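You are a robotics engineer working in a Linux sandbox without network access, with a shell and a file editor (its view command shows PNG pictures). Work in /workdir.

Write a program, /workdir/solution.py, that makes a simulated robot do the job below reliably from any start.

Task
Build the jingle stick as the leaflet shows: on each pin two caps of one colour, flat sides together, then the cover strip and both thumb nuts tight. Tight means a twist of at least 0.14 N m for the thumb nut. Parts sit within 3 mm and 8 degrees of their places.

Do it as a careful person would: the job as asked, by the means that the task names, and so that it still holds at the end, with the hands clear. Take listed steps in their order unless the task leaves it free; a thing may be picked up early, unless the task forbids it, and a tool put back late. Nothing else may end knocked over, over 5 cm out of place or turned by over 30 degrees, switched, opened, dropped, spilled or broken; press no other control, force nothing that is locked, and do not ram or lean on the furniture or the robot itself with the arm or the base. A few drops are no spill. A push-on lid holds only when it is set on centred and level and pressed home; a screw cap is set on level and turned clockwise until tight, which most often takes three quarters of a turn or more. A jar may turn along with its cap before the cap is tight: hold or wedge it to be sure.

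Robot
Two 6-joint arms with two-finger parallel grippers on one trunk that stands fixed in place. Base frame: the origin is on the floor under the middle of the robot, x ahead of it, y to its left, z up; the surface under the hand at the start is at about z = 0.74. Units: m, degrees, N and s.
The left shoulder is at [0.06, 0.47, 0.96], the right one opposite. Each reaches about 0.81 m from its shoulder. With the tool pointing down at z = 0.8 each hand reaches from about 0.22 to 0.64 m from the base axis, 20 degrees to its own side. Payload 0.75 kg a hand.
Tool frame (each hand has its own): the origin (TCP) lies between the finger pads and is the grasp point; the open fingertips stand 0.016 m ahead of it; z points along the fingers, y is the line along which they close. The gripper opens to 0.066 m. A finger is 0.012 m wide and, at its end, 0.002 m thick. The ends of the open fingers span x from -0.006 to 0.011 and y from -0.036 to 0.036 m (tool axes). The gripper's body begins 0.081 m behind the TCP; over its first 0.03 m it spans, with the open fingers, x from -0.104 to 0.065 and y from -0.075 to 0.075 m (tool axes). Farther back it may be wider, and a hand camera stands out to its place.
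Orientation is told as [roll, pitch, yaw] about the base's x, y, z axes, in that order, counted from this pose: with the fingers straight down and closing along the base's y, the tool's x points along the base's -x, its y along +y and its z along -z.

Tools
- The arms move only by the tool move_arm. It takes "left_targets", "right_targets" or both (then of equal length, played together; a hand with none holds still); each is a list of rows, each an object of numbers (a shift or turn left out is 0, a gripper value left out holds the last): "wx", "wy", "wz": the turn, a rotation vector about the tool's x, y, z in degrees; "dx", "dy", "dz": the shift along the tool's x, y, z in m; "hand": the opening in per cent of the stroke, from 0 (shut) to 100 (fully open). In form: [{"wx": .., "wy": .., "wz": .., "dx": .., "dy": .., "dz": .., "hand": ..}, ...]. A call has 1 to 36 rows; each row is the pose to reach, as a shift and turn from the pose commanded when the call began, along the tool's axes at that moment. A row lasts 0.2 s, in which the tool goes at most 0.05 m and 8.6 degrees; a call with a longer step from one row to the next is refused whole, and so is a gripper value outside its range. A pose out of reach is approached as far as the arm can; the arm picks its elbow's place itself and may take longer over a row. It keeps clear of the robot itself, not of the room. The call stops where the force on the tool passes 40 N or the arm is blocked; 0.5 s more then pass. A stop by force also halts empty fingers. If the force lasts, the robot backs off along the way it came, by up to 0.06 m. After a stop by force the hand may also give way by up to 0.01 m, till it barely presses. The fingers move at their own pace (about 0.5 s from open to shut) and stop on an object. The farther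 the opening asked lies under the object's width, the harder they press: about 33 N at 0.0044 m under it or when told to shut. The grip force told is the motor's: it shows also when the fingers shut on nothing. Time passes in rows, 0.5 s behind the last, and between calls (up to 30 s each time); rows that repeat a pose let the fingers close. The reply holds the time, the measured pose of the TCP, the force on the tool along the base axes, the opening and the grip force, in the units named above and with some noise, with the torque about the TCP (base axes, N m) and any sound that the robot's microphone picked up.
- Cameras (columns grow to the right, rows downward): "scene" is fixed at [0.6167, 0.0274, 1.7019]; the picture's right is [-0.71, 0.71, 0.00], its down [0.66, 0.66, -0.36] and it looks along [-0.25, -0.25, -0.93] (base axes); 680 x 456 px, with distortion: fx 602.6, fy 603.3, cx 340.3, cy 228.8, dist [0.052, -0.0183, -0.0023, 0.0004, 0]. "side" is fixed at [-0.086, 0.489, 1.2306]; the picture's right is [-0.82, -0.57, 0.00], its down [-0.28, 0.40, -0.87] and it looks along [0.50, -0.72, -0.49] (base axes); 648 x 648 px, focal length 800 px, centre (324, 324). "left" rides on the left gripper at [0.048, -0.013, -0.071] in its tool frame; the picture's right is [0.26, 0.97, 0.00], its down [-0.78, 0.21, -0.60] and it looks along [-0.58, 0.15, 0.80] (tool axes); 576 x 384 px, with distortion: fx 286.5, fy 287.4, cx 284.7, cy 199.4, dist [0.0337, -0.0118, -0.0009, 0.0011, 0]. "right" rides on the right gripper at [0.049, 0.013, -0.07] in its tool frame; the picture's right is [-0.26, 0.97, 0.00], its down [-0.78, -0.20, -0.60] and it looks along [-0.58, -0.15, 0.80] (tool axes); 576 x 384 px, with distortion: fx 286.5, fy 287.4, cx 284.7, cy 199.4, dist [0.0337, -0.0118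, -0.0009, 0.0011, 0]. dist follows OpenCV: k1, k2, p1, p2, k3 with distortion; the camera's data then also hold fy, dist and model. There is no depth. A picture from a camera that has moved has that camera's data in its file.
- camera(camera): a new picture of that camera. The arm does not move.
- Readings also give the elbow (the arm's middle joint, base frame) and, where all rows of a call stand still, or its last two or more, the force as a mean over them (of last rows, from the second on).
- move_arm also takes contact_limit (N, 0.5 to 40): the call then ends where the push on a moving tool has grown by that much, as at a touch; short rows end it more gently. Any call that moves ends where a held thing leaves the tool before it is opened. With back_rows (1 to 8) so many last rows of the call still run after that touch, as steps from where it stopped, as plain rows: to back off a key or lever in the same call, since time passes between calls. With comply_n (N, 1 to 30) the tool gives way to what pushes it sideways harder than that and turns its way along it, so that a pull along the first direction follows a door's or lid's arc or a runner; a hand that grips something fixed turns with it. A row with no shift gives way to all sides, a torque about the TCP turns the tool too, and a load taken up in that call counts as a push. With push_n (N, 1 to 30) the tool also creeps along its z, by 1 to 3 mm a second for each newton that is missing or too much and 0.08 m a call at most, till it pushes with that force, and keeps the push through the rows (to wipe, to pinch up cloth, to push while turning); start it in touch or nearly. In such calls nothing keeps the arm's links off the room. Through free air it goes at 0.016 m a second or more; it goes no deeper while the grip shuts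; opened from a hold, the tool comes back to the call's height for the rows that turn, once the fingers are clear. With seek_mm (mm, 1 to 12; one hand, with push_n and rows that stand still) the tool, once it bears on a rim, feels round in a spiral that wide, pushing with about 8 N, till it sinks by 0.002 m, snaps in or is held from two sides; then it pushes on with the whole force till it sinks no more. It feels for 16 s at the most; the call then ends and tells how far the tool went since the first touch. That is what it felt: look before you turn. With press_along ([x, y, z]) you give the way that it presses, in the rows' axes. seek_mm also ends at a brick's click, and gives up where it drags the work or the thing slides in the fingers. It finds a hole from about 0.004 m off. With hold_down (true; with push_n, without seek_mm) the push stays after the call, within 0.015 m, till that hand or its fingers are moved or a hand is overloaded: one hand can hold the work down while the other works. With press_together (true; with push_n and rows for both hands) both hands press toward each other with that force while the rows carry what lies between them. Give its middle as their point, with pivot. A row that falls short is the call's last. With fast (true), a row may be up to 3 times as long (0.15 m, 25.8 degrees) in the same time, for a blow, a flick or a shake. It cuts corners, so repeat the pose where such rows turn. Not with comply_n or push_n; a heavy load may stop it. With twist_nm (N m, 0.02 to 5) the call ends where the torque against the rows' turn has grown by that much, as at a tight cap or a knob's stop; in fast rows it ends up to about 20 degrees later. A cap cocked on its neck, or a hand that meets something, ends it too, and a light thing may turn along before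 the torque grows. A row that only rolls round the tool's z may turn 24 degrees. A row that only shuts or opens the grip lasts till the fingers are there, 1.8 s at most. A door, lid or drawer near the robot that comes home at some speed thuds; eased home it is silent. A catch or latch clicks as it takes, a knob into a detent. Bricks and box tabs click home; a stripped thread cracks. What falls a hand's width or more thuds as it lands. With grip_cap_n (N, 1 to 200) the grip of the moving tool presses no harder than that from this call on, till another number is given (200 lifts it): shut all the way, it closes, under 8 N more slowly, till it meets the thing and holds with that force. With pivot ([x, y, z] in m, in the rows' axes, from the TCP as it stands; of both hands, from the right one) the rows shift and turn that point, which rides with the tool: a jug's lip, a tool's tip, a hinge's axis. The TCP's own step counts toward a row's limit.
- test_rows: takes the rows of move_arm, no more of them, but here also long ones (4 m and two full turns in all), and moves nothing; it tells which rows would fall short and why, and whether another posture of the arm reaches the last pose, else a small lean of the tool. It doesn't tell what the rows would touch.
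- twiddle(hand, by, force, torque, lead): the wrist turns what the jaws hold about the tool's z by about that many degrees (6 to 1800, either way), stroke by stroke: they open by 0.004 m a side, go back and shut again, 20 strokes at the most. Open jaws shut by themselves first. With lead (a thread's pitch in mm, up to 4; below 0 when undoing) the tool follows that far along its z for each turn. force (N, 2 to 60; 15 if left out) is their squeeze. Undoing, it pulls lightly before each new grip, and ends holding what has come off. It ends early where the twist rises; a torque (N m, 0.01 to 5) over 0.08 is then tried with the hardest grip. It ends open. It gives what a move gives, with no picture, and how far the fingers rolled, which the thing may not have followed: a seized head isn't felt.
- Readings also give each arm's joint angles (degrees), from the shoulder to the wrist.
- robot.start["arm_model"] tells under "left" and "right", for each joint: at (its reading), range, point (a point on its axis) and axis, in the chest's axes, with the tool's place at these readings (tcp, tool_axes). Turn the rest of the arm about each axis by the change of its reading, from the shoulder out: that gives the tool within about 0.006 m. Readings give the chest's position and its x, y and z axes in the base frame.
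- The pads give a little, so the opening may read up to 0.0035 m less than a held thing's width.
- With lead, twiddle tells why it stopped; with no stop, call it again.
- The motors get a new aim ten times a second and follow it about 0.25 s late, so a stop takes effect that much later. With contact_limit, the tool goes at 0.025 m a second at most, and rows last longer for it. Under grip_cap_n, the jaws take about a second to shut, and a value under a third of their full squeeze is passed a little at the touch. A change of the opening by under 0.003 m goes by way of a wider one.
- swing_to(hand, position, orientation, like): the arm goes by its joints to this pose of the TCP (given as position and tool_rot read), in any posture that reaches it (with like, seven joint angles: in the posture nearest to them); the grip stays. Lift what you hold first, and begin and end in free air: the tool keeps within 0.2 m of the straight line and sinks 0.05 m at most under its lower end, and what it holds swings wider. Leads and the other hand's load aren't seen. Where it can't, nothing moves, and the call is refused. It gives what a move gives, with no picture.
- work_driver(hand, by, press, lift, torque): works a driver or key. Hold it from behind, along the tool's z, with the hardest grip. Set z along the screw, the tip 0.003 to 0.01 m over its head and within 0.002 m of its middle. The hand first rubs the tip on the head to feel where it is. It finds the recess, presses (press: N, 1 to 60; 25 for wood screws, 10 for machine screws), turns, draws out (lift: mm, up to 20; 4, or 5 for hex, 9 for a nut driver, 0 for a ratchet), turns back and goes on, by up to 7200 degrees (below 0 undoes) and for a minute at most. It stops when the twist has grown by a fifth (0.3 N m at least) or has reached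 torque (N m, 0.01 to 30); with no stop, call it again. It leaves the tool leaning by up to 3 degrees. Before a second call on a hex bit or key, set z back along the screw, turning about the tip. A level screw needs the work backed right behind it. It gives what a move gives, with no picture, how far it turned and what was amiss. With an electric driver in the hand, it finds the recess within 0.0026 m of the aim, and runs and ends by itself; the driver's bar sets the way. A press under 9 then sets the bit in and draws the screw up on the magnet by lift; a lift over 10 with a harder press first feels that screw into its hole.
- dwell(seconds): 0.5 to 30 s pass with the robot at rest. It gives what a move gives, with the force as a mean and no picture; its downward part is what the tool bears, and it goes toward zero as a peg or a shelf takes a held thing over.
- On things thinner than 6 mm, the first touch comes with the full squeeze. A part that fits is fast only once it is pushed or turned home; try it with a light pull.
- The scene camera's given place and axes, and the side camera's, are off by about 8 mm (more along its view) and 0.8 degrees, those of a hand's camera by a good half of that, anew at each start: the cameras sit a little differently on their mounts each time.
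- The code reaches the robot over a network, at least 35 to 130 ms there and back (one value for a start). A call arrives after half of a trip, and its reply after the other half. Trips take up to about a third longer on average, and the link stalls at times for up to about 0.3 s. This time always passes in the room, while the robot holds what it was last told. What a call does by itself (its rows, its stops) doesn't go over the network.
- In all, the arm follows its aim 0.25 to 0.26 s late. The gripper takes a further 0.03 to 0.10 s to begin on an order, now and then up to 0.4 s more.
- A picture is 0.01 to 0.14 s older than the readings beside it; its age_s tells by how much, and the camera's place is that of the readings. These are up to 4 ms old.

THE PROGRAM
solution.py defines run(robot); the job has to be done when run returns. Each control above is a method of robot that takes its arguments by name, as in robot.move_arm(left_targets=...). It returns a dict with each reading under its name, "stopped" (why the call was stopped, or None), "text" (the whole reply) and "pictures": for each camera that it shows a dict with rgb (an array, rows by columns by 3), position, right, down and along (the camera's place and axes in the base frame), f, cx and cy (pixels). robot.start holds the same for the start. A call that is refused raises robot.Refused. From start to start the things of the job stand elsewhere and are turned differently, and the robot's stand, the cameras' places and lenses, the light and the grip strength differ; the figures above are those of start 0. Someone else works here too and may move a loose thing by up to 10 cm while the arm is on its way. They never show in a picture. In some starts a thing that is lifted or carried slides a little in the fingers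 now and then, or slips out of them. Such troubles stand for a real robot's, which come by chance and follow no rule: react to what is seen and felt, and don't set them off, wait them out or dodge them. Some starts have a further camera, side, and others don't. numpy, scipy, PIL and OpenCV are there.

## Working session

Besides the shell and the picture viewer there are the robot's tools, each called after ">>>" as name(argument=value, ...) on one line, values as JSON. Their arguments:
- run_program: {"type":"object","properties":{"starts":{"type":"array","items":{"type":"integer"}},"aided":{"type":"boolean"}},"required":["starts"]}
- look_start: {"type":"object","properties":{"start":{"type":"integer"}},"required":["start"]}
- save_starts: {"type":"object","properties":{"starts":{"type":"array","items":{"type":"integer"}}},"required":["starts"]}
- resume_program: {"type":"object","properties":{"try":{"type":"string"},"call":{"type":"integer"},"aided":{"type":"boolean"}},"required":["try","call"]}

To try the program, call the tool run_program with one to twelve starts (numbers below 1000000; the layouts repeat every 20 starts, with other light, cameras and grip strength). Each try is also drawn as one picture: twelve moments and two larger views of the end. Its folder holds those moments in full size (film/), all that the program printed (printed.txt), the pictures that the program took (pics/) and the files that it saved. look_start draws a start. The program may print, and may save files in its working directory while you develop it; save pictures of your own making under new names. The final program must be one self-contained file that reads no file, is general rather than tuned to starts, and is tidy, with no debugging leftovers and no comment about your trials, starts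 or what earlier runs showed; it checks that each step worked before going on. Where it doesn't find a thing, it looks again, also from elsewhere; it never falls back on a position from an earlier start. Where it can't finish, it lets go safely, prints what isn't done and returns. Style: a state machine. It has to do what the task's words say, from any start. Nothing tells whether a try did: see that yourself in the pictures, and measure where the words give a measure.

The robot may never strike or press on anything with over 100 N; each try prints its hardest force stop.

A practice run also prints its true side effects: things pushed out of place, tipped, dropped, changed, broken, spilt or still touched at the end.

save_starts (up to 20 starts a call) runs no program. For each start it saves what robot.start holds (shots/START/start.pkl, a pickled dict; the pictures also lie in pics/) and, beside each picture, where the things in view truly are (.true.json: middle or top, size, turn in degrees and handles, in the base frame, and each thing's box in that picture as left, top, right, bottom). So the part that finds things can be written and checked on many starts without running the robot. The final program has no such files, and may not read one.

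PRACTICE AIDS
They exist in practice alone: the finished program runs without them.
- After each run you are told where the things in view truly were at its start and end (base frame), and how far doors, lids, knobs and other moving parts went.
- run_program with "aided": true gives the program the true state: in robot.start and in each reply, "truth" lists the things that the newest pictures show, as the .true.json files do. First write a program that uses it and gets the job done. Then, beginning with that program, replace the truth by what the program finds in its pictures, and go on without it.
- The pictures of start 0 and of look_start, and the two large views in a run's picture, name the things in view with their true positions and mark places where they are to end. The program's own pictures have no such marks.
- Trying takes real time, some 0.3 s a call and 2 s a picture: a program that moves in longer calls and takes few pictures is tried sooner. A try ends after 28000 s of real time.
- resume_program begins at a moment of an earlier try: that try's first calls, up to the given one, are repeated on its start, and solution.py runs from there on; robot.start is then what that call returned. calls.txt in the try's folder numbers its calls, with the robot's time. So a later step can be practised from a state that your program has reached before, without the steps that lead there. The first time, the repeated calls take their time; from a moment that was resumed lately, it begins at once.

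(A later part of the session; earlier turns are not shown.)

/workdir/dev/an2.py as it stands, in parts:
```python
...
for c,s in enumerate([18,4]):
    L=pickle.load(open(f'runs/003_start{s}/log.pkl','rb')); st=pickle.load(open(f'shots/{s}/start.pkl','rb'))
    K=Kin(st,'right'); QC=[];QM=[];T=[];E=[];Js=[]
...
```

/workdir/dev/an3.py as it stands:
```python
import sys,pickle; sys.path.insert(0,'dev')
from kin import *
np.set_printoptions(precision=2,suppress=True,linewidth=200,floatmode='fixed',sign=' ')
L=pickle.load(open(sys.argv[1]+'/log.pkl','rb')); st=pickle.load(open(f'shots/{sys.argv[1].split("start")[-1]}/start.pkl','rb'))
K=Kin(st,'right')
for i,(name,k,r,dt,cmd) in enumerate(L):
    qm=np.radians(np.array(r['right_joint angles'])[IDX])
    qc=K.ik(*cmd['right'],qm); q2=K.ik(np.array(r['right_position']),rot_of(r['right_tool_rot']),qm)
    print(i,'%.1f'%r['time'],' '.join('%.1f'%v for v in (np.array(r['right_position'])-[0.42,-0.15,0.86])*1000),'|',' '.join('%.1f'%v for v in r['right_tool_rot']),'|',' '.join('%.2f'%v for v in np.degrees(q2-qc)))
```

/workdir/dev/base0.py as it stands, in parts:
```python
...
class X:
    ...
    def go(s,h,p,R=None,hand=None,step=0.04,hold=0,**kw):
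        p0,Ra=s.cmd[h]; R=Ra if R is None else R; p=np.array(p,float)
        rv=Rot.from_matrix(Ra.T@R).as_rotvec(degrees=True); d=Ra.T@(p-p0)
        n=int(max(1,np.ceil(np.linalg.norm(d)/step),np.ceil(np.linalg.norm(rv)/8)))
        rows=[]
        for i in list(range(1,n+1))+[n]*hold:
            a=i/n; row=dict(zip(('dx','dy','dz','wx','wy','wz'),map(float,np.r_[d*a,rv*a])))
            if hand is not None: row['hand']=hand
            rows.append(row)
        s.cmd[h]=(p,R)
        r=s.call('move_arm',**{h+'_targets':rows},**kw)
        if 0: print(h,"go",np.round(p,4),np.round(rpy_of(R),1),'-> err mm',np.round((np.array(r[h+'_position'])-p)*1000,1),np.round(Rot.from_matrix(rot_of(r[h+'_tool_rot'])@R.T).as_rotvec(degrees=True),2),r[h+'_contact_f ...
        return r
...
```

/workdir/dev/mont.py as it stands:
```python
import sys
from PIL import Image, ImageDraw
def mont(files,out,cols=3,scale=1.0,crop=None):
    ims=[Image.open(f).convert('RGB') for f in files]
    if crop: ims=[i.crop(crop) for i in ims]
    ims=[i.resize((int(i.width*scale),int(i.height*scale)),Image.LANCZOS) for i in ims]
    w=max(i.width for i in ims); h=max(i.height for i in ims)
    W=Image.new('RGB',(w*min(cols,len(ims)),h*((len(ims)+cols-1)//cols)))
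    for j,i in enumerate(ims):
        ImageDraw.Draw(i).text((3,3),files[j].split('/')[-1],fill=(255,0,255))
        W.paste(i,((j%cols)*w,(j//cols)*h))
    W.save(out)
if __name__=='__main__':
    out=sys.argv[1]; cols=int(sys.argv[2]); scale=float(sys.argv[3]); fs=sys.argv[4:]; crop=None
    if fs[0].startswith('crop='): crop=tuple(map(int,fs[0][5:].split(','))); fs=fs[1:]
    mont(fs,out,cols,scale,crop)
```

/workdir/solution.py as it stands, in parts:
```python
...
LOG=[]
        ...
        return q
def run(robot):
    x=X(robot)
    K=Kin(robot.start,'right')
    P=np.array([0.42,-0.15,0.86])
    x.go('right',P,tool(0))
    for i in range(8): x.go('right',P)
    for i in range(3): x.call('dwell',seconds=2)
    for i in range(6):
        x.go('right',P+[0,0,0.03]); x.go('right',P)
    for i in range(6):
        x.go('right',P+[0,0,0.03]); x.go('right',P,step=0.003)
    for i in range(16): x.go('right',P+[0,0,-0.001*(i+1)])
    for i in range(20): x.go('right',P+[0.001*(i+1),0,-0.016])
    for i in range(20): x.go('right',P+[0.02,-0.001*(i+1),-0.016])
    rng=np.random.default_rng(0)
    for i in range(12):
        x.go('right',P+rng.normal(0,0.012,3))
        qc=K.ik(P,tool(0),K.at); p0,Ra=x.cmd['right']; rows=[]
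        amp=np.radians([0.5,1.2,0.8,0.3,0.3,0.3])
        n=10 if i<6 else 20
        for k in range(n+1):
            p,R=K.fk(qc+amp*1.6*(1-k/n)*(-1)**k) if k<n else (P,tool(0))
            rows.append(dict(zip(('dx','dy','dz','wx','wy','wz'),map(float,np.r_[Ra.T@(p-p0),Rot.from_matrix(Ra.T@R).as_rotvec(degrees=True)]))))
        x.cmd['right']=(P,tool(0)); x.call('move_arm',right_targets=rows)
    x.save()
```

>>> run_program(starts=[18], aided=true)

```text
start 18: the program crashed; ended at 97 s after 94 calls; force stops 0; side effects: none; picture: runs/004_start18/film.png
truly, at the start (base frame, m): jingle paddle middle [0.4, -0.052, 0.772], turned -90.0 degrees; blue jingle cap middle [0.315, 0.19, 0.76], turned 90.0 degrees; blue jingle cap middle [0.39, -0.325, 0.76], turned 90.0 degrees; yellow jingle cap middle [0.39, 0.26, 0.76], turned 90.0 degrees; yellow jingle cap middle [0.315, -0.2, 0.76], turned 90.0 degrees; green jingle cap middle [0.315, -0.265, 0.76], turned 90.0 degrees; green jingle cap middle [0.315, 0.26, 0.76], turned 90.0 degrees; red jingle cap middle [0.315, -0.33, 0.76], turned 90.0 degrees; red jingle cap middle [0.39, 0.19, 0.76], turned 90.0 degrees; cover strip middle [0.31, 0.005, 0.76], turned -90.0 degrees; thumb nut middle [0.333, 0.349, 0.745], turned 60.0 degrees; thumb nut middle [0.465, -0.176, 0.754], turned 32.0 degrees; jingle stick project board middle [0.355, -0.025, 0.751], turned -90.0 degrees; jingle stick leaflet middle [0.654, -0.032, 0.873], turned -88.0 degrees
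truly, at the end (base frame, m): jingle paddle middle [0.4, -0.052, 0.772], turned -90.0 degrees; blue jingle cap middle [0.315, 0.19, 0.76], turned 90.0 degrees; blue jingle cap middle [0.39, -0.325, 0.76], turned 90.0 degrees; yellow jingle cap middle [0.39, 0.26, 0.76], turned 90.0 degrees; yellow jingle cap middle [0.315, -0.2, 0.76], turned 90.0 degrees; green jingle cap middle [0.315, -0.265, 0.76], turned 90.0 degrees; green jingle cap middle [0.315, 0.26, 0.76], turned 90.0 degrees; red jingle cap middle [0.315, -0.33, 0.76], turned 90.0 degrees; red jingle cap middle [0.39, 0.19, 0.76], turned 90.0 degrees; cover strip middle [0.31, 0.005, 0.76], turned -90.0 degrees; thumb nut middle [0.333, 0.349, 0.745], turned 60.0 degrees; thumb nut middle [0.465, -0.176, 0.754], turned 32.0 degrees; jingle stick project board middle [0.355, -0.025, 0.751], turned -90.0 degrees; jingle stick leaflet middle [0.654, -0.032, 0.873], turned -88.0 degrees; shirt basket middle [0.55, -0.524, 0.765], turned -180.0 degrees; teal t-shirt middle [0.56, -0.528, 0.776], its own corners (two of the hem, then the upper outer ends) [[0.555, -0.449, 0.745], [0.563, -0.521, 0.745], [0.461, -0.577, 0.745], [0.636, -0.473, 0.745]], the middle of its top edge [0.536, -0.612, 0.749], 20% lying open
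Traceback (most recent call last):
  File "solution.py", line 86, in run
    x.cmd['right']=(P,tool(0)); x.call('move_arm',right_targets=rows)
                                ~~~~~~^^^^^^^^^^^^^^^^^^^^^^^^^^^^^^^
  File "solution.py", line 15, in call
    t=time.time(); r=getattr(s.r,name)(**k); dt=time.time()-t
                     ~~~~~~~~~~~~~~~~~^^^^^
Refused: row 2 steps farther than a row can; nothing moved
```

```bash
cd /workdir; python3 dev/an3.py $(ls -d runs/* | tail -1)
```

```text
Traceback (most recent call last):
  File "/workdir/dev/an3.py", line 4, in <module>
    L=pickle.load(open(sys.argv[1]+'/log.pkl','rb')); st=pickle.load(open(f'shots/{sys.argv[1].split("start")[-1]}/start.pkl','rb'))
                  ~~~~^^^^^^^^^^^^^^^^^^^^^^^^^^^^^
FileNotFoundError: [Errno 2] No such file or directory: 'runs/004_start18/log.pkl'
```

```bash
cd /workdir; python3 - <<'EOF'
s=open('solution.py').read()
s=s.replace("amp=np.radians([0.5,1.2,0.8,0.3,0.3,0.3])","amp=np.radians([0.5,1.0,-0.8,0.3,0.3,0.3])*0.9")
s=s.replace("def run(robot):","def run(robot):\n    try: run2(robot)\n    finally: pickle.dump(LOG,open('log.pkl','wb'))\ndef run2(robot):")
open('solution.py','w').write(s)
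EOF
```

```text
(no output)
```

>>> run_program(starts=[18])

```text
start 18: the program ran to its end; ended at 152 s after 116 calls; force stops 0; side effects: none; picture: runs/005_start18/film.png
truly, at the start (base frame, m): jingle paddle middle [0.4, -0.052, 0.772], turned -90.0 degrees; blue jingle cap middle [0.315, 0.19, 0.76], turned 90.0 degrees; blue jingle cap middle [0.39, -0.325, 0.76], turned 90.0 degrees; yellow jingle cap middle [0.39, 0.26, 0.76], turned 90.0 degrees; yellow jingle cap middle [0.315, -0.2, 0.76], turned 90.0 degrees; green jingle cap middle [0.315, -0.265, 0.76], turned 90.0 degrees; green jingle cap middle [0.315, 0.26, 0.76], turned 90.0 degrees; red jingle cap middle [0.315, -0.33, 0.76], turned 90.0 degrees; red jingle cap middle [0.39, 0.19, 0.76], turned 90.0 degrees; cover strip middle [0.31, 0.005, 0.76], turned -90.0 degrees; thumb nut middle [0.333, 0.349, 0.745], turned 60.0 degrees; thumb nut middle [0.465, -0.176, 0.754], turned 32.0 degrees; jingle stick project board middle [0.355, -0.025, 0.751], turned -90.0 degrees; jingle stick leaflet middle [0.654, -0.032, 0.873], turned -88.0 degrees
truly, at the end (base frame, m): jingle paddle middle [0.4, -0.052, 0.772], turned -90.0 degrees; blue jingle cap middle [0.315, 0.19, 0.76], turned 90.0 degrees; blue jingle cap middle [0.39, -0.325, 0.76], turned 90.0 degrees; yellow jingle cap middle [0.39, 0.26, 0.76], turned 90.0 degrees; yellow jingle cap middle [0.315, -0.2, 0.76], turned 90.0 degrees; green jingle cap middle [0.315, -0.265, 0.76], turned 90.0 degrees; green jingle cap middle [0.315, 0.26, 0.76], turned 90.0 degrees; red jingle cap middle [0.315, -0.33, 0.76], turned 90.0 degrees; red jingle cap middle [0.39, 0.19, 0.76], turned 90.0 degrees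; cover strip middle [0.31, 0.005, 0.76], turned -90.0 degrees; thumb nut middle [0.333, 0.349, 0.745], turned 60.0 degrees; thumb nut middle [0.465, -0.176, 0.754], turned 32.0 degrees; jingle stick project board middle [0.355, -0.025, 0.751], turned -90.0 degrees; jingle stick leaflet middle [0.654, -0.032, 0.873], turned -88.0 degrees; shirt basket middle [0.55, -0.524, 0.765], turned -180.0 degrees; teal t-shirt middle [0.56, -0.528, 0.776], its own corners (two of the hem, then the upper outer ends) [[0.555, -0.449, 0.745], [0.563, -0.521, 0.745], [0.461, -0.577, 0.745], [0.636, -0.473, 0.745]], the middle of its top edge [0.536, -0.612, 0.749], 20% lying open
```

```bash
cd /workdir; python3 dev/an3.py $(ls -d runs/* | tail -1)
```

```text
0 2.0 0.7 1.7 6.9 | 0.8 -0.1 -0.3 | -0.12 -0.64 -0.32 0.58 0.35 -0.06
1 2.9 0.7 1.9 6.4 | 0.9 -0.1 -0.3 | -0.14 -0.62 -0.25 0.66 0.19 -0.11
2 3.9 0.5 1.8 6.1 | 0.8 -0.1 -0.3 | -0.10 -0.59 -0.24 0.58 0.22 -0.03
3 4.7 0.4 1.8 5.9 | 0.8 -0.1 -0.2 | -0.09 -0.59 -0.20 0.58 0.18 -0.13
4 5.5 0.3 1.7 5.7 | 0.8 0.0 -0.2 | -0.12 -0.55 -0.22 0.65 0.24 -0.19
5 6.4 0.2 1.8 5.6 | 0.8 0.0 -0.2 | -0.10 -0.54 -0.21 0.65 0.22 -0.17
6 7.2 0.2 1.7 5.5 | 0.8 0.0 -0.2 | -0.11 -0.55 -0.19 0.65 0.20 -0.18
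7 8.1 0.1 1.7 5.3 | 0.8 0.0 -0.2 | -0.10 -0.54 -0.15 0.65 0.16 -0.17
8 8.9 0.0 1.6 5.2 | 0.8 0.0 -0.2 | -0.11 -0.56 -0.10 0.65 0.13 -0.17
9 11.6 -0.1 1.1 4.8 | 0.7 0.1 -0.2 | -0.14 -0.51 -0.10 0.65 0.22 -0.20
10 14.2 -0.3 0.9 4.5 | 0.7 0.1 -0.2 | -0.14 -0.54 0.01 0.65 0.14 -0.20
11 16.9 -0.4 0.9 3.9 | 0.7 0.2 -0.2 | -0.16 -0.46 -0.00 0.72 0.15 -0.25
12 17.7 -4.9 -2.8 19.2 | -0.4 1.3 -0.2 | -0.10 0.54 1.29 0.61 -0.59 -0.12
13 18.5 -0.9 0.5 6.9 | 0.9 -0.1 -0.2 | -0.14 -1.04 0.38 0.66 -0.02 -0.21
14 19.4 -5.1 -3.3 20.2 | -0.4 1.3 -0.2 | -0.13 0.38 1.36 0.60 -0.50 -0.15
15 20.2 -0.1 1.3 5.9 | 0.9 -0.1 -0.2 | -0.13 -0.76 0.10 0.66 -0.01 -0.20
16 21.0 -4.4 -2.7 17.3 | -0.4 1.4 -0.2 | -0.16 0.81 1.21 0.68 -0.71 -0.21
17 21.9 -1.5 0.1 4.4 | 0.9 -0.1 -0.2 | -0.12 -0.97 0.78 0.67 -0.49 -0.20
18 22.7 -6.6 -4.5 18.6 | -0.3 1.3 -0.2 | -0.15 0.10 2.17 0.69 -1.10 -0.20
19 23.5 -1.1 0.5 4.8 | 0.9 -0.1 -0.2 | -0.12 -0.90 0.58 0.67 -0.35 -0.20
20 24.3 -5.2 -3.1 18.5 | -0.3 1.3 -0.2 | -0.13 0.47 1.55 0.69 -0.85 -0.19
21 25.2 -0.8 0.7 5.4 | 0.9 -0.1 -0.1 | -0.13 -0.88 0.42 0.67 -0.21 -0.30
22 26.0 -3.3 -1.7 17.4 | -0.4 1.4 -0.1 | -0.15 1.08 0.73 0.67 -0.50 -0.30
23 26.9 2.1 3.1 5.6 | 0.9 -0.1 -0.1 | -0.14 -0.22 -0.79 0.66 0.33 -0.31
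24 27.7 -2.7 -1.4 18.0 | -0.4 1.4 -0.1 | -0.17 1.16 0.47 0.67 -0.32 -0.32
25 30.5 1.4 2.7 5.7 | 0.9 -0.1 -0.1 | -0.12 -0.37 -0.54 0.66 0.24 -0.29
26 31.3 -4.1 -1.9 20.0 | -0.4 1.4 -0.1 | -0.11 0.76 0.76 0.67 -0.20 -0.25
27 34.2 -0.1 1.6 5.3 | 0.9 -0.1 -0.1 | -0.10 -0.67 0.08 0.67 -0.08 -0.27
28 35.0 -4.3 -2.1 18.3 | -0.4 1.4 -0.1 | -0.11 0.83 0.98 0.67 -0.50 -0.26
29 37.8 0.2 1.7 5.9 | 0.9 -0.1 -0.1 | -0.12 -0.67 -0.06 0.67 0.05 -0.29
30 38.7 -4.0 -1.8 18.0 | -0.4 1.4 -0.1 | -0.11 0.93 0.87 0.67 -0.49 -0.25
31 41.5 1.1 2.8 6.2 | 0.9 -0.1 -0.1 | -0.09 -0.44 -0.52 0.66 0.29 -0.26
32 42.4 -2.4 -0.9 19.1 | -0.4 1.4 -0.1 | -0.15 1.18 0.21 0.67 -0.07 -0.29
33 45.2 1.0 2.4 5.9 | 0.9 -0.1 -0.1 | -0.12 -0.47 -0.40 0.66 0.20 -0.29
34 46.0 -2.8 -1.0 18.9 | -0.4 1.4 -0.1 | -0.13 1.13 0.34 0.67 -0.15 -0.27
35 48.9 0.7 2.5 5.7 | 0.9 -0.1 -0.1 | -0.08 -0.49 -0.33 0.66 0.15 -0.25
36 49.7 0.9 2.3 4.9 | 0.9 -0.1 -0.1 | -0.12 -0.50 -0.35 0.67 0.18 -0.29
37 50.5 0.9 2.3 3.3 | 0.9 -0.1 -0.1 | -0.12 -0.46 -0.30 0.67 0.09 -0.29
38 51.4 0.7 2.2 2.8 | 0.9 -0.1 -0.1 | -0.11 -0.54 -0.26 0.67 0.13 -0.29
39 52.2 0.5 2.4 1.3 | 1.0 -0.1 -0.1 | -0.11 -0.54 -0.15 0.75 -0.05 -0.32
40 53.0 0.2 2.1 -1.1 | 0.8 0.0 -0.1 | -0.08 -0.38 -0.15 0.66 -0.00 -0.25
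41 53.9 0.3 2.2 -1.6 | 0.9 0.0 -0.1 | -0.11 -0.44 -0.15 0.74 -0.01 -0.32
42 54.7 0.0 2.0 -1.9 | 0.9 0.0 -0.1 | -0.10 -0.56 -0.08 0.74 0.04 -0.32
43 55.6 0.4 2.1 -2.8 | 0.9 -0.1 -0.1 | -0.10 -0.55 -0.11 0.67 -0.01 -0.28
44 56.4 -0.1 2.0 -3.6 | 0.8 0.0 -0.1 | -0.06 -0.56 -0.14 0.66 0.17 -0.24
45 57.2 0.0 2.1 -3.8 | 0.8 0.0 -0.1 | -0.06 -0.61 -0.23 0.66 0.31 -0.24
46 58.0 0.2 1.9 -4.9 | 0.9 -0.1 -0.1 | -0.10 -0.68 -0.07 0.67 0.08 -0.29
47 58.9 0.6 2.3 -6.6 | 0.9 -0.1 -0.1 | -0.09 -0.53 -0.20 0.67 0.06 -0.29
48 59.7 0.0 2.0 -8.2 | 0.8 0.1 -0.1 | -0.10 -0.46 -0.19 0.74 0.20 -0.32
49 60.5 0.4 2.3 -8.6 | 0.9 -0.1 -0.1 | -0.08 -0.56 -0.15 0.68 0.03 -0.28
50 61.4 0.0 1.8 -10.7 | 0.8 0.1 -0.1 | -0.12 -0.44 -0.12 0.74 0.11 -0.34
51 62.2 0.4 2.2 -10.9 | 0.9 0.0 -0.1 | -0.11 -0.50 -0.18 0.75 0.09 -0.35
52 63.0 0.3 2.2 -12.3 | 0.8 0.0 -0.1 | 0.00 -0.48 0.08 0.67 -0.13 -0.20
53 63.9 0.2 2.0 -13.8 | 0.7 0.2 -0.1 | 0.05 -0.39 0.23 0.73 -0.16 -0.18
54 64.7 -0.2 1.7 -15.0 | 0.6 0.3 -0.1 | 0.13 -0.42 0.54 0.73 -0.30 -0.09
55 65.6 0.6 2.4 -15.2 | 0.6 0.3 -0.1 | 0.21 -0.35 0.45 0.72 -0.28 -0.01
56 66.4 0.7 2.4 -15.2 | 0.6 0.3 -0.1 | 0.28 -0.47 0.67 0.72 -0.38 0.06
57 67.2 1.2 2.8 -15.1 | 0.6 0.3 -0.1 | 0.36 -0.49 0.70 0.72 -0.38 0.14
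58 68.1 2.4 3.1 -14.4 | 0.6 0.3 0.0 | 0.37 -0.49 0.56 0.72 -0.23 0.05
59 68.9 4.4 3.1 -14.4 | 0.6 0.3 0.0 | 0.29 -0.36 0.32 0.72 -0.12 -0.03
60 69.8 4.6 3.1 -14.4 | 0.6 0.3 0.0 | 0.35 -0.47 0.51 0.72 -0.21 0.03
61 70.6 5.0 2.5 -14.5 | 0.6 0.3 0.0 | 0.34 -0.61 0.79 0.72 -0.35 0.03
62 71.5 5.9 2.3 -13.9 | 0.6 0.3 0.0 | 0.33 -0.70 0.83 0.72 -0.29 0.02
63 72.3 7.1 2.9 -13.3 | 0.6 0.3 0.0 | 0.37 -0.66 0.62 0.72 -0.13 0.06
64 73.1 7.9 2.5 -14.1 | 0.5 0.4 0.0 | 0.35 -0.58 0.65 0.71 -0.09 0.05
65 74.0 9.3 3.0 -13.5 | 0.6 0.3 0.0 | 0.36 -0.61 0.57 0.72 -0.13 0.05
66 74.8 10.4 2.1 -13.5 | 0.6 0.3 0.0 | 0.27 -0.70 0.74 0.72 -0.21 -0.04
67 75.6 12.0 2.4 -13.6 | 0.6 0.3 0.0 | 0.25 -0.57 0.54 0.72 -0.13 -0.05
68 76.5 13.2 2.8 -13.3 | 0.6 0.3 0.0 | 0.27 -0.53 0.39 0.72 -0.02 -0.03
69 77.3 14.5 3.0 -13.6 | 0.6 0.3 0.0 | 0.26 -0.44 0.29 0.72 -0.01 -0.03
70 78.2 14.7 3.0 -13.5 | 0.6 0.3 0.0 | 0.32 -0.56 0.49 0.72 -0.09 0.03
71 79.0 15.8 3.5 -14.2 | 0.6 0.4 0.0 | 0.33 -0.38 0.31 0.79 -0.02 0.01
72 79.9 16.0 3.5 -14.2 | 0.6 0.3 0.0 | 0.43 -0.28 0.13 0.72 -0.01 0.14
73 80.7 17.2 2.0 -14.3 | 0.6 0.4 0.0 | 0.27 -0.11 -0.15 0.79 0.18 -0.05
74 81.5 17.5 0.9 -15.1 | 0.6 0.4 0.0 | 0.24 -0.02 -0.15 0.79 0.09 -0.09
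75 82.4 17.6 0.5 -15.2 | 0.5 0.4 0.0 | 0.32 0.12 -0.38 0.70 0.25 0.03
76 83.2 17.9 -0.4 -15.9 | 0.5 0.4 0.0 | 0.31 0.23 -0.43 0.71 0.19 0.01
77 84.0 17.0 -2.4 -18.6 | 0.4 0.6 0.0 | 0.26 0.35 -0.09 0.76 -0.06 -0.06
78 84.9 17.0 -2.5 -18.7 | 0.4 0.6 0.0 | 0.35 0.47 -0.27 0.76 0.01 0.02
79 85.7 17.1 -4.7 -19.8 | 0.3 0.7 0.0 | 0.24 0.53 -0.15 0.75 -0.03 -0.08
80 86.5 16.8 -5.1 -20.3 | 0.2 0.7 0.0 | 0.34 0.64 -0.24 0.67 0.02 0.06
81 87.4 17.4 -6.2 -20.6 | 0.2 0.7 0.0 | 0.29 0.73 -0.35 0.66 0.03 0.00
82 88.2 17.0 -7.1 -21.3 | 0.2 0.9 0.0 | 0.28 0.85 -0.41 0.80 0.13 -0.07
83 89.0 16.7 -9.0 -22.8 | 0.0 1.0 0.0 | 0.26 0.96 -0.30 0.70 0.11 -0.05
84 89.9 17.1 -9.7 -22.8 | 0.0 1.0 0.0 | 0.26 1.05 -0.46 0.70 0.18 -0.05
85 90.7 17.0 -9.9 -22.5 | 0.0 1.0 0.0 | 0.34 1.10 -0.61 0.70 0.29 0.03
86 91.5 17.0 -11.7 -22.1 | 0.0 1.1 0.0 | 0.24 1.02 -0.55 0.77 0.39 -0.10
87 92.4 17.1 -13.6 -22.6 | 0.0 1.1 0.0 | 0.15 0.98 -0.37 0.77 0.24 -0.19
88 93.2 16.7 -14.2 -23.4 | 0.0 1.1 0.0 | 0.22 1.04 -0.30 0.77 0.12 -0.12
89 94.0 16.4 -14.6 -23.0 | 0.0 1.1 0.0 | 0.30 1.03 -0.37 0.77 0.20 -0.05
90 94.9 17.0 -15.7 -23.5 | 0.0 1.1 0.0 | 0.24 1.15 -0.47 0.76 0.18 -0.10
91 95.7 16.7 -16.2 -23.1 | 0.0 1.1 0.0 | 0.31 1.13 -0.51 0.76 0.25 -0.03
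92 96.5 -1.3 -1.4 -1.9 | -0.1 1.1 0.2 | -0.03 0.98 0.29 0.71 -0.37 -0.52
93 99.3 -3.2 0.6 -3.2 | 0.0 0.9 0.0 | 0.06 0.33 0.10 0.66 0.25 -0.21
94 100.2 -2.1 -1.6 -2.5 | -0.1 1.0 0.0 | 0.45 1.19 -0.65 0.64 0.28 0.19
95 103.0 -0.2 2.3 -0.7 | 0.5 0.3 -0.2 | -0.02 0.24 -0.27 0.63 -0.08 -0.08
96 103.8 11.3 12.6 -6.1 | 0.5 0.2 -0.2 | 0.23 -0.77 0.90 0.55 -0.32 0.22
97 106.7 -3.3 1.3 -5.8 | -0.1 0.9 -0.1 | 0.16 0.66 0.06 0.58 0.02 0.02
98 107.5 -14.1 -8.2 -3.5 | -0.1 0.9 -0.3 | -0.38 0.84 -0.61 0.59 0.50 -0.34
99 110.4 -1.4 1.6 0.4 | 0.6 0.4 -0.2 | -0.04 -0.09 0.08 0.78 -0.09 -0.17
100 111.2 -28.3 -1.5 -20.4 | 0.0 0.9 0.0 | -0.13 0.98 -0.52 0.71 0.20 -0.49
101 114.0 -1.0 -0.9 -0.3 | 0.6 0.3 -0.3 | -0.27 -0.33 0.64 0.71 -0.49 -0.27
102 114.9 -8.8 -7.6 -12.1 | 0.0 0.9 -0.3 | -0.35 1.01 0.00 0.67 -0.34 -0.36
103 117.7 -2.9 0.2 -1.0 | 0.1 0.8 -0.1 | -0.00 0.05 0.13 0.66 0.36 -0.18
104 118.6 4.6 9.3 1.0 | 0.4 0.4 -0.2 | -0.48 -0.63 0.60 0.61 0.06 -0.52
105 123.4 -2.3 0.3 -1.3 | 0.1 0.7 -0.3 | -0.02 0.12 0.07 0.59 0.27 0.04
106 124.2 13.8 -8.4 6.0 | 0.5 0.3 -0.4 | -0.08 -0.62 0.72 0.63 -0.19 0.08
107 129.1 -2.0 1.0 -2.2 | 0.2 0.6 -0.1 | 0.02 0.23 0.06 0.60 0.03 -0.13
108 129.9 7.9 2.4 -5.9 | 0.5 0.3 -0.1 | 0.10 -0.57 0.38 0.63 0.08 -0.05
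109 134.8 -1.9 0.4 -2.7 | 0.1 0.7 -0.2 | -0.04 0.30 0.04 0.59 0.12 -0.08
110 135.6 -9.3 -5.9 -3.9 | 0.0 0.8 -0.3 | -0.41 1.10 -0.53 0.59 0.02 -0.37
111 140.5 -1.6 2.0 -1.5 | 0.5 0.5 -0.2 | 0.01 0.17 0.01 0.78 -0.15 -0.11
112 141.3 -12.8 -4.3 -9.2 | 0.0 1.0 -0.3 | -0.39 0.79 0.18 0.75 -0.23 -0.43
113 146.2 -1.7 1.1 0.4 | 0.5 0.4 -0.2 | -0.03 -0.15 0.18 0.70 -0.07 -0.12
114 147.0 2.9 5.0 5.2 | 0.6 0.2 -0.2 | 0.26 -0.43 0.57 0.63 -0.39 0.21
115 152.1 -2.0 0.0 -6.2 | 0.0 0.8 -0.1 | -0.06 0.62 0.21 0.59 -0.23 -0.21
```

```bash
cd /workdir; ls runs; P=runs/003_start18/pics; Q=runs/003_start17/pics; S=runs/003_start4/pics; python3 dev/mont.py v/a.png 3 1.0 $(ls $P/*right.png | sed -n '2p;22p;25p') $(ls $Q/*right.png | sed -n '2p;27p') $(ls $Q/*left.png | sed -n '4p') $(ls $S/*right.png | sed -n '2p;30p') $(ls $S/*left.png | sed -n '6p')
```

```text
002_start1
003_start17
003_start18
003_start4
004_start18
005_start18
```

View /workdir/v/a.png

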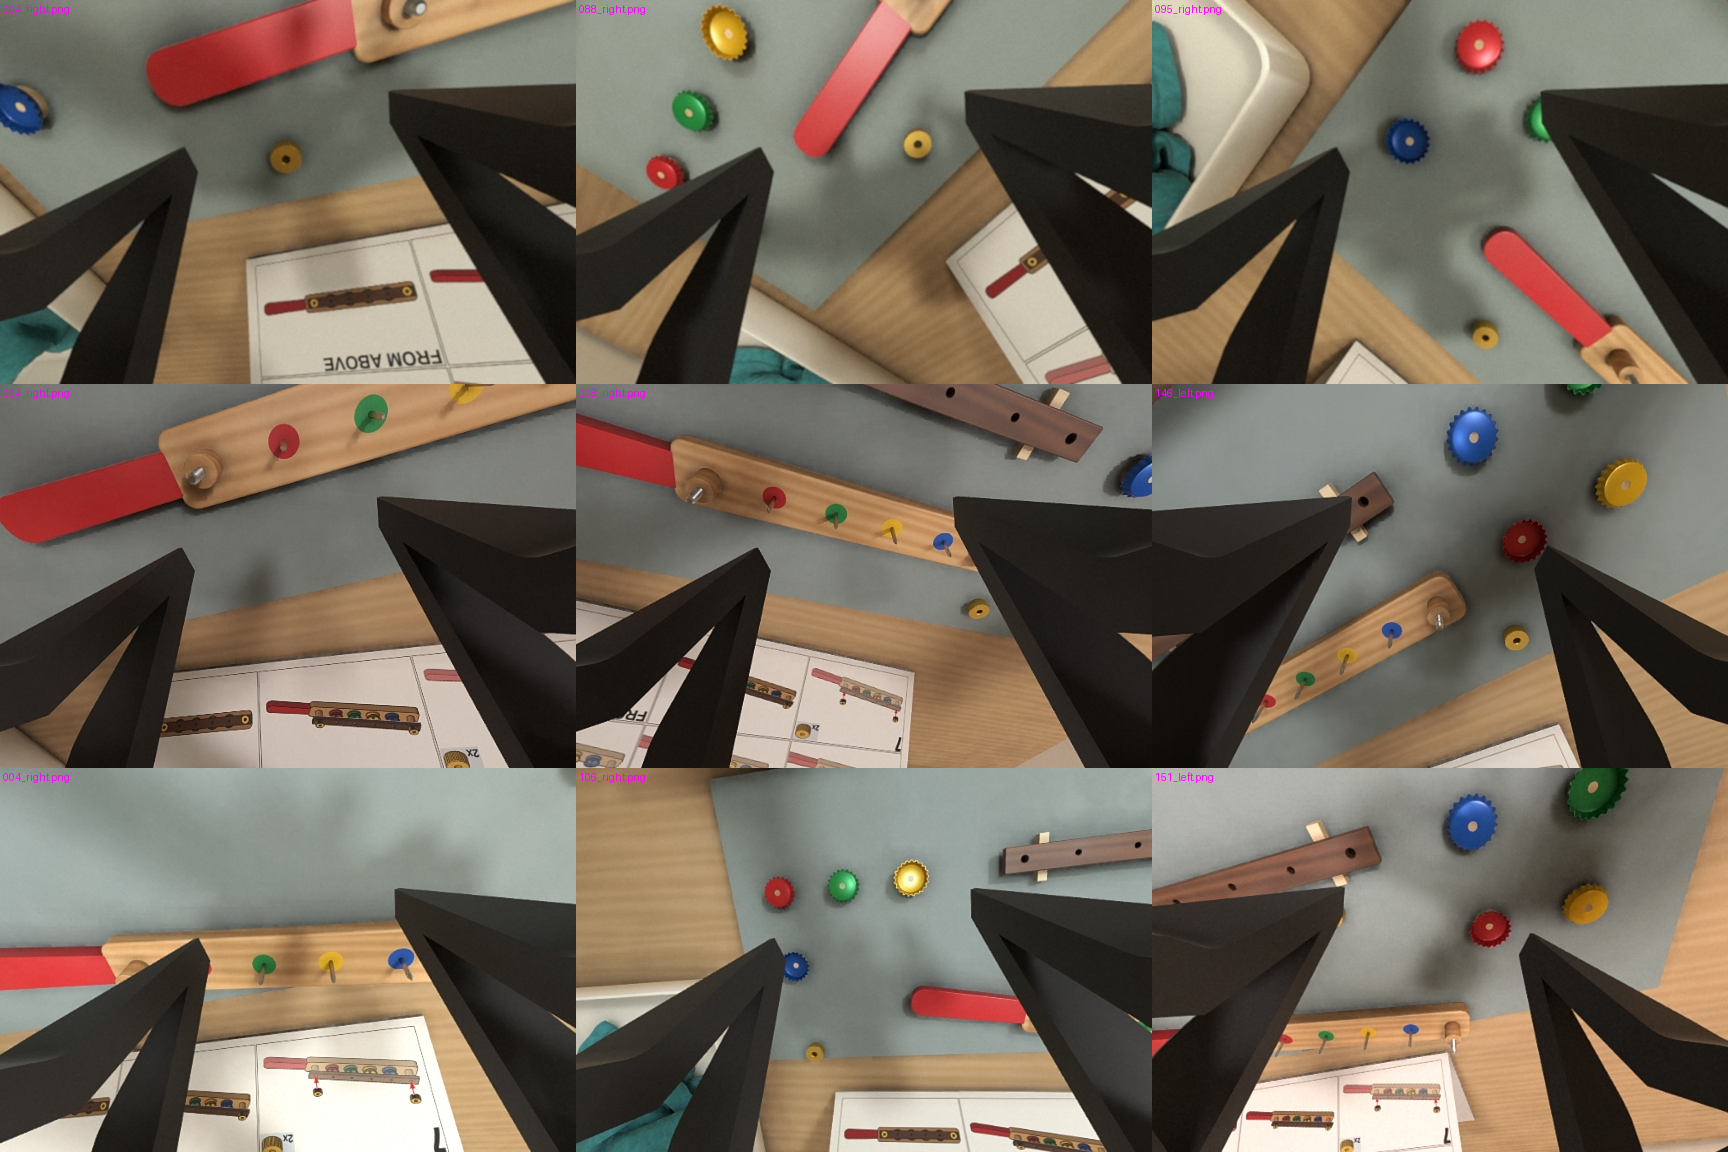

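```bash
cd /workdir; cat > dev/cam.py <<'EOF'
import numpy as np, cv2
class Cam:
    def __init__(s,p):
        s.p=np.array(p['position'],float); M=np.array([p['right'],p['down'],p['along']],float).T
        U,_,V=np.linalg.svd(M); s.R=U@V
        s.fx=p['f']; s.fy=p.get('fy',p['f']); s.cx=p['cx']; s.cy=p['cy']; s.d=np.array(p.get('dist',np.zeros(5)),float); s.rgb=p.get('rgb')
    def pix(s,Q):
        x=Q[...,0]/Q[...,2]; y=Q[...,1]/Q[...,2]; r=x*x+y*y; k1,k2,p1,p2,k3=s.d; a=1+r*(k1+r*(k2+r*k3))
        return np.stack([s.fx*(x*a+2*p1*x*y+p2*(r+2*x*x))+s.cx,s.fy*(y*a+p1*(r+2*y*y)+2*p2*x*y)+s.cy],-1)
    def proj(s,P): return s.pix((np.asarray(P,float)-s.p)@s.R)
    def ray(s,uv):
        uv=np.asarray(uv,float); n=cv2.undistortPoints(uv.reshape(-1,1,2),np.array([[s.fx,0,s.cx],[0,s.fy,s.cy],[0,0,1]]),s.d).reshape(-1,2)
        return (np.c_[n,np.ones(len(n))]@s.R.T).reshape(uv.shape[:-1]+(3,))
    def onz(s,uv,z):
        d=s.ray(uv); return s.p+d*((z-s.p[2])/d[...,2])[...,None]
EOF
cat > dev/an4.py <<'EOF'
import sys,pickle,json; sys.path.insert(0,'dev')
from cam import *
np.set_printoptions(precision=2,suppress=True,linewidth=200)
def chroma(rgb):
    L=np.log(rgb.astype(np.float32)+8); return L[...,0]-L[...,1],L[...,2]-L[...,1],L.mean(-1)
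for s in [18,17,4]:
    L=pickle.load(open(f'runs/003_start{s}/log.pkl','rb'))
    out=[]
    for name,k,r,dt,cmd in L:
        if name!='camera' or k['camera']!='right': continue
        rgb=r['pictures']['right']['rgb']; u,v,l=chroma(cv2.GaussianBlur(rgb,(0,0),1.5))
        m=(np.abs(u+0.04)<0.1)&(np.abs(v+0.04)<0.15)&(l>np.log(65))&(l<np.log(180))
        out.append((np.median(u[m]),np.median(v[m]),np.exp(np.median(l[m])),rgb.mean(),np.log(rgb[...,0].mean()/rgb[...,1].mean()),np.log(rgb[...,2].mean()/rgb[...,1].mean())))
    print(s); print(np.array(out)[15::2].T)
# 2D histogram of chroma over start pictures, coloured by the pixel colour
im=np.zeros((900,900,3),np.float64); n=np.zeros((900,900))
for s in range(20):
    st=pickle.load(open(f'shots/{s}/start.pkl','rb'))
    for c in ['left','right']:
        rgb=cv2.GaussianBlur(st['pictures'][c]['rgb'],(0,0),0.7); u,v,l=chroma(rgb)
        m=(np.abs(u+0.04)<0.12)&(np.abs(v+0.04)<0.15)&(l>np.log(65))&(l<np.log(170))
        u0,v0=np.median(u[m]),np.median(v[m])
        X=np.clip(((u-u0)*220+350).astype(int),0,899); Y=np.clip(((v-v0)*220+550).astype(int),0,899); k=l>np.log(30)
        np.add.at(im,(Y[k],X[k]),rgb[k]); np.add.at(n,(Y[k],X[k]),1)
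a=np.clip(np.log1p(n)/4,0,1)[...,None]; col=im/np.maximum(n,1)[...,None]; col=col/np.maximum(col.max(-1,keepdims=True),1)*220
o=(col*a+0*(1-a)).astype(np.uint8)[...,::-1].copy()
for t in np.arange(-2.5,2.6,0.5):
    cv2.line(o,(int(t*220+350),0),(int(t*220+350),899),(70,70,70)); cv2.line(o,(0,int(t*220+550)),(899,int(t*220+550)),(70,70,70))
    cv2.putText(o,str(t),(int(t*220+350),12),0,0.4,(255,255,255)); cv2.putText(o,str(t),(0,int(t*220+550)),0,0.4,(255,255,255))
cv2.imwrite('v/a.png',o)
EOF
python3 dev/an4.py
```

```text
18
[[ -0.03  -0.04  -0.04  -0.03  -0.03  -0.03  -0.03  -0.04  -0.04  -0.03  -0.03  -0.04  -0.03  -0.03]
 [ -0.1   -0.09  -0.09  -0.1   -0.09  -0.1   -0.09  -0.09  -0.09  -0.1   -0.1   -0.09  -0.1   -0.1 ]
 [118.56 148.57 155.91 136.59 134.24 126.19 137.54 149.22 151.57 138.91 123.56 145.92 138.54 115.91]
 [ 98.94  97.31 119.72  94.66 100.04 101.42 106.92 105.86 110.22 104.62 113.03  97.24 115.04  95.86]
 [  0.1    0.08   0.11   0.1    0.08   0.11   0.09   0.09   0.07   0.09   0.09   0.06   0.1    0.1 ]
 [ -0.15  -0.17  -0.18  -0.18  -0.16  -0.19  -0.15  -0.17  -0.16  -0.16  -0.18  -0.16  -0.2   -0.15]]
17
[[ -0.01  -0.01  -0.01  -0.01  -0.01  -0.01  -0.01  -0.01  -0.01  -0.01  -0.01  -0.01  -0.01  -0.01]
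 [ -0.04  -0.05  -0.04  -0.04  -0.04  -0.04  -0.04  -0.04  -0.04  -0.04  -0.04  -0.04  -0.05  -0.04]
 [123.64 114.96 123.31 127.32 124.99 120.32 125.97 120.64 118.32 122.31 124.64 127.98 118.99 119.32]
 [ 99.07  77.03  89.66 101.1   90.68  95.2   89.23  98.14  91.74  87.7   93.33  96.72  98.35  87.8 ]
 [  0.14   0.13   0.12   0.13   0.12   0.14   0.11   0.12   0.13   0.11   0.1    0.11   0.15   0.14]
 [ -0.11  -0.13  -0.12  -0.12  -0.12  -0.14  -0.12  -0.13  -0.12  -0.12  -0.11  -0.11  -0.14  -0.14]]
4
[[ -0.05  -0.06  -0.06  -0.06  -0.06  -0.06  -0.06  -0.06  -0.06  -0.06  -0.05  -0.05  -0.06  -0.06]
 [ -0.05  -0.04  -0.04  -0.04  -0.04  -0.05  -0.05  -0.05  -0.04  -0.04  -0.05  -0.04  -0.04  -0.05]
 [161.28 155.62 156.62 154.28 150.95 153.28 149.96 155.27 158.96 157.62 151.96 151.96 161.28 155.28]
 [144.48 124.12 129.09 141.4  117.49 134.22 125.17 142.56 129.48 124.52 146.03 130.83 136.51 129.6 ]
 [  0.06   0.04   0.04   0.06   0.07   0.07   0.02   0.04   0.04   0.03   0.08   0.08   0.03   0.05]
 [ -0.1   -0.09  -0.1   -0.11  -0.12  -0.11  -0.09  -0.09  -0.1   -0.1   -0.13  -0.12  -0.09  -0.1 ]]
```

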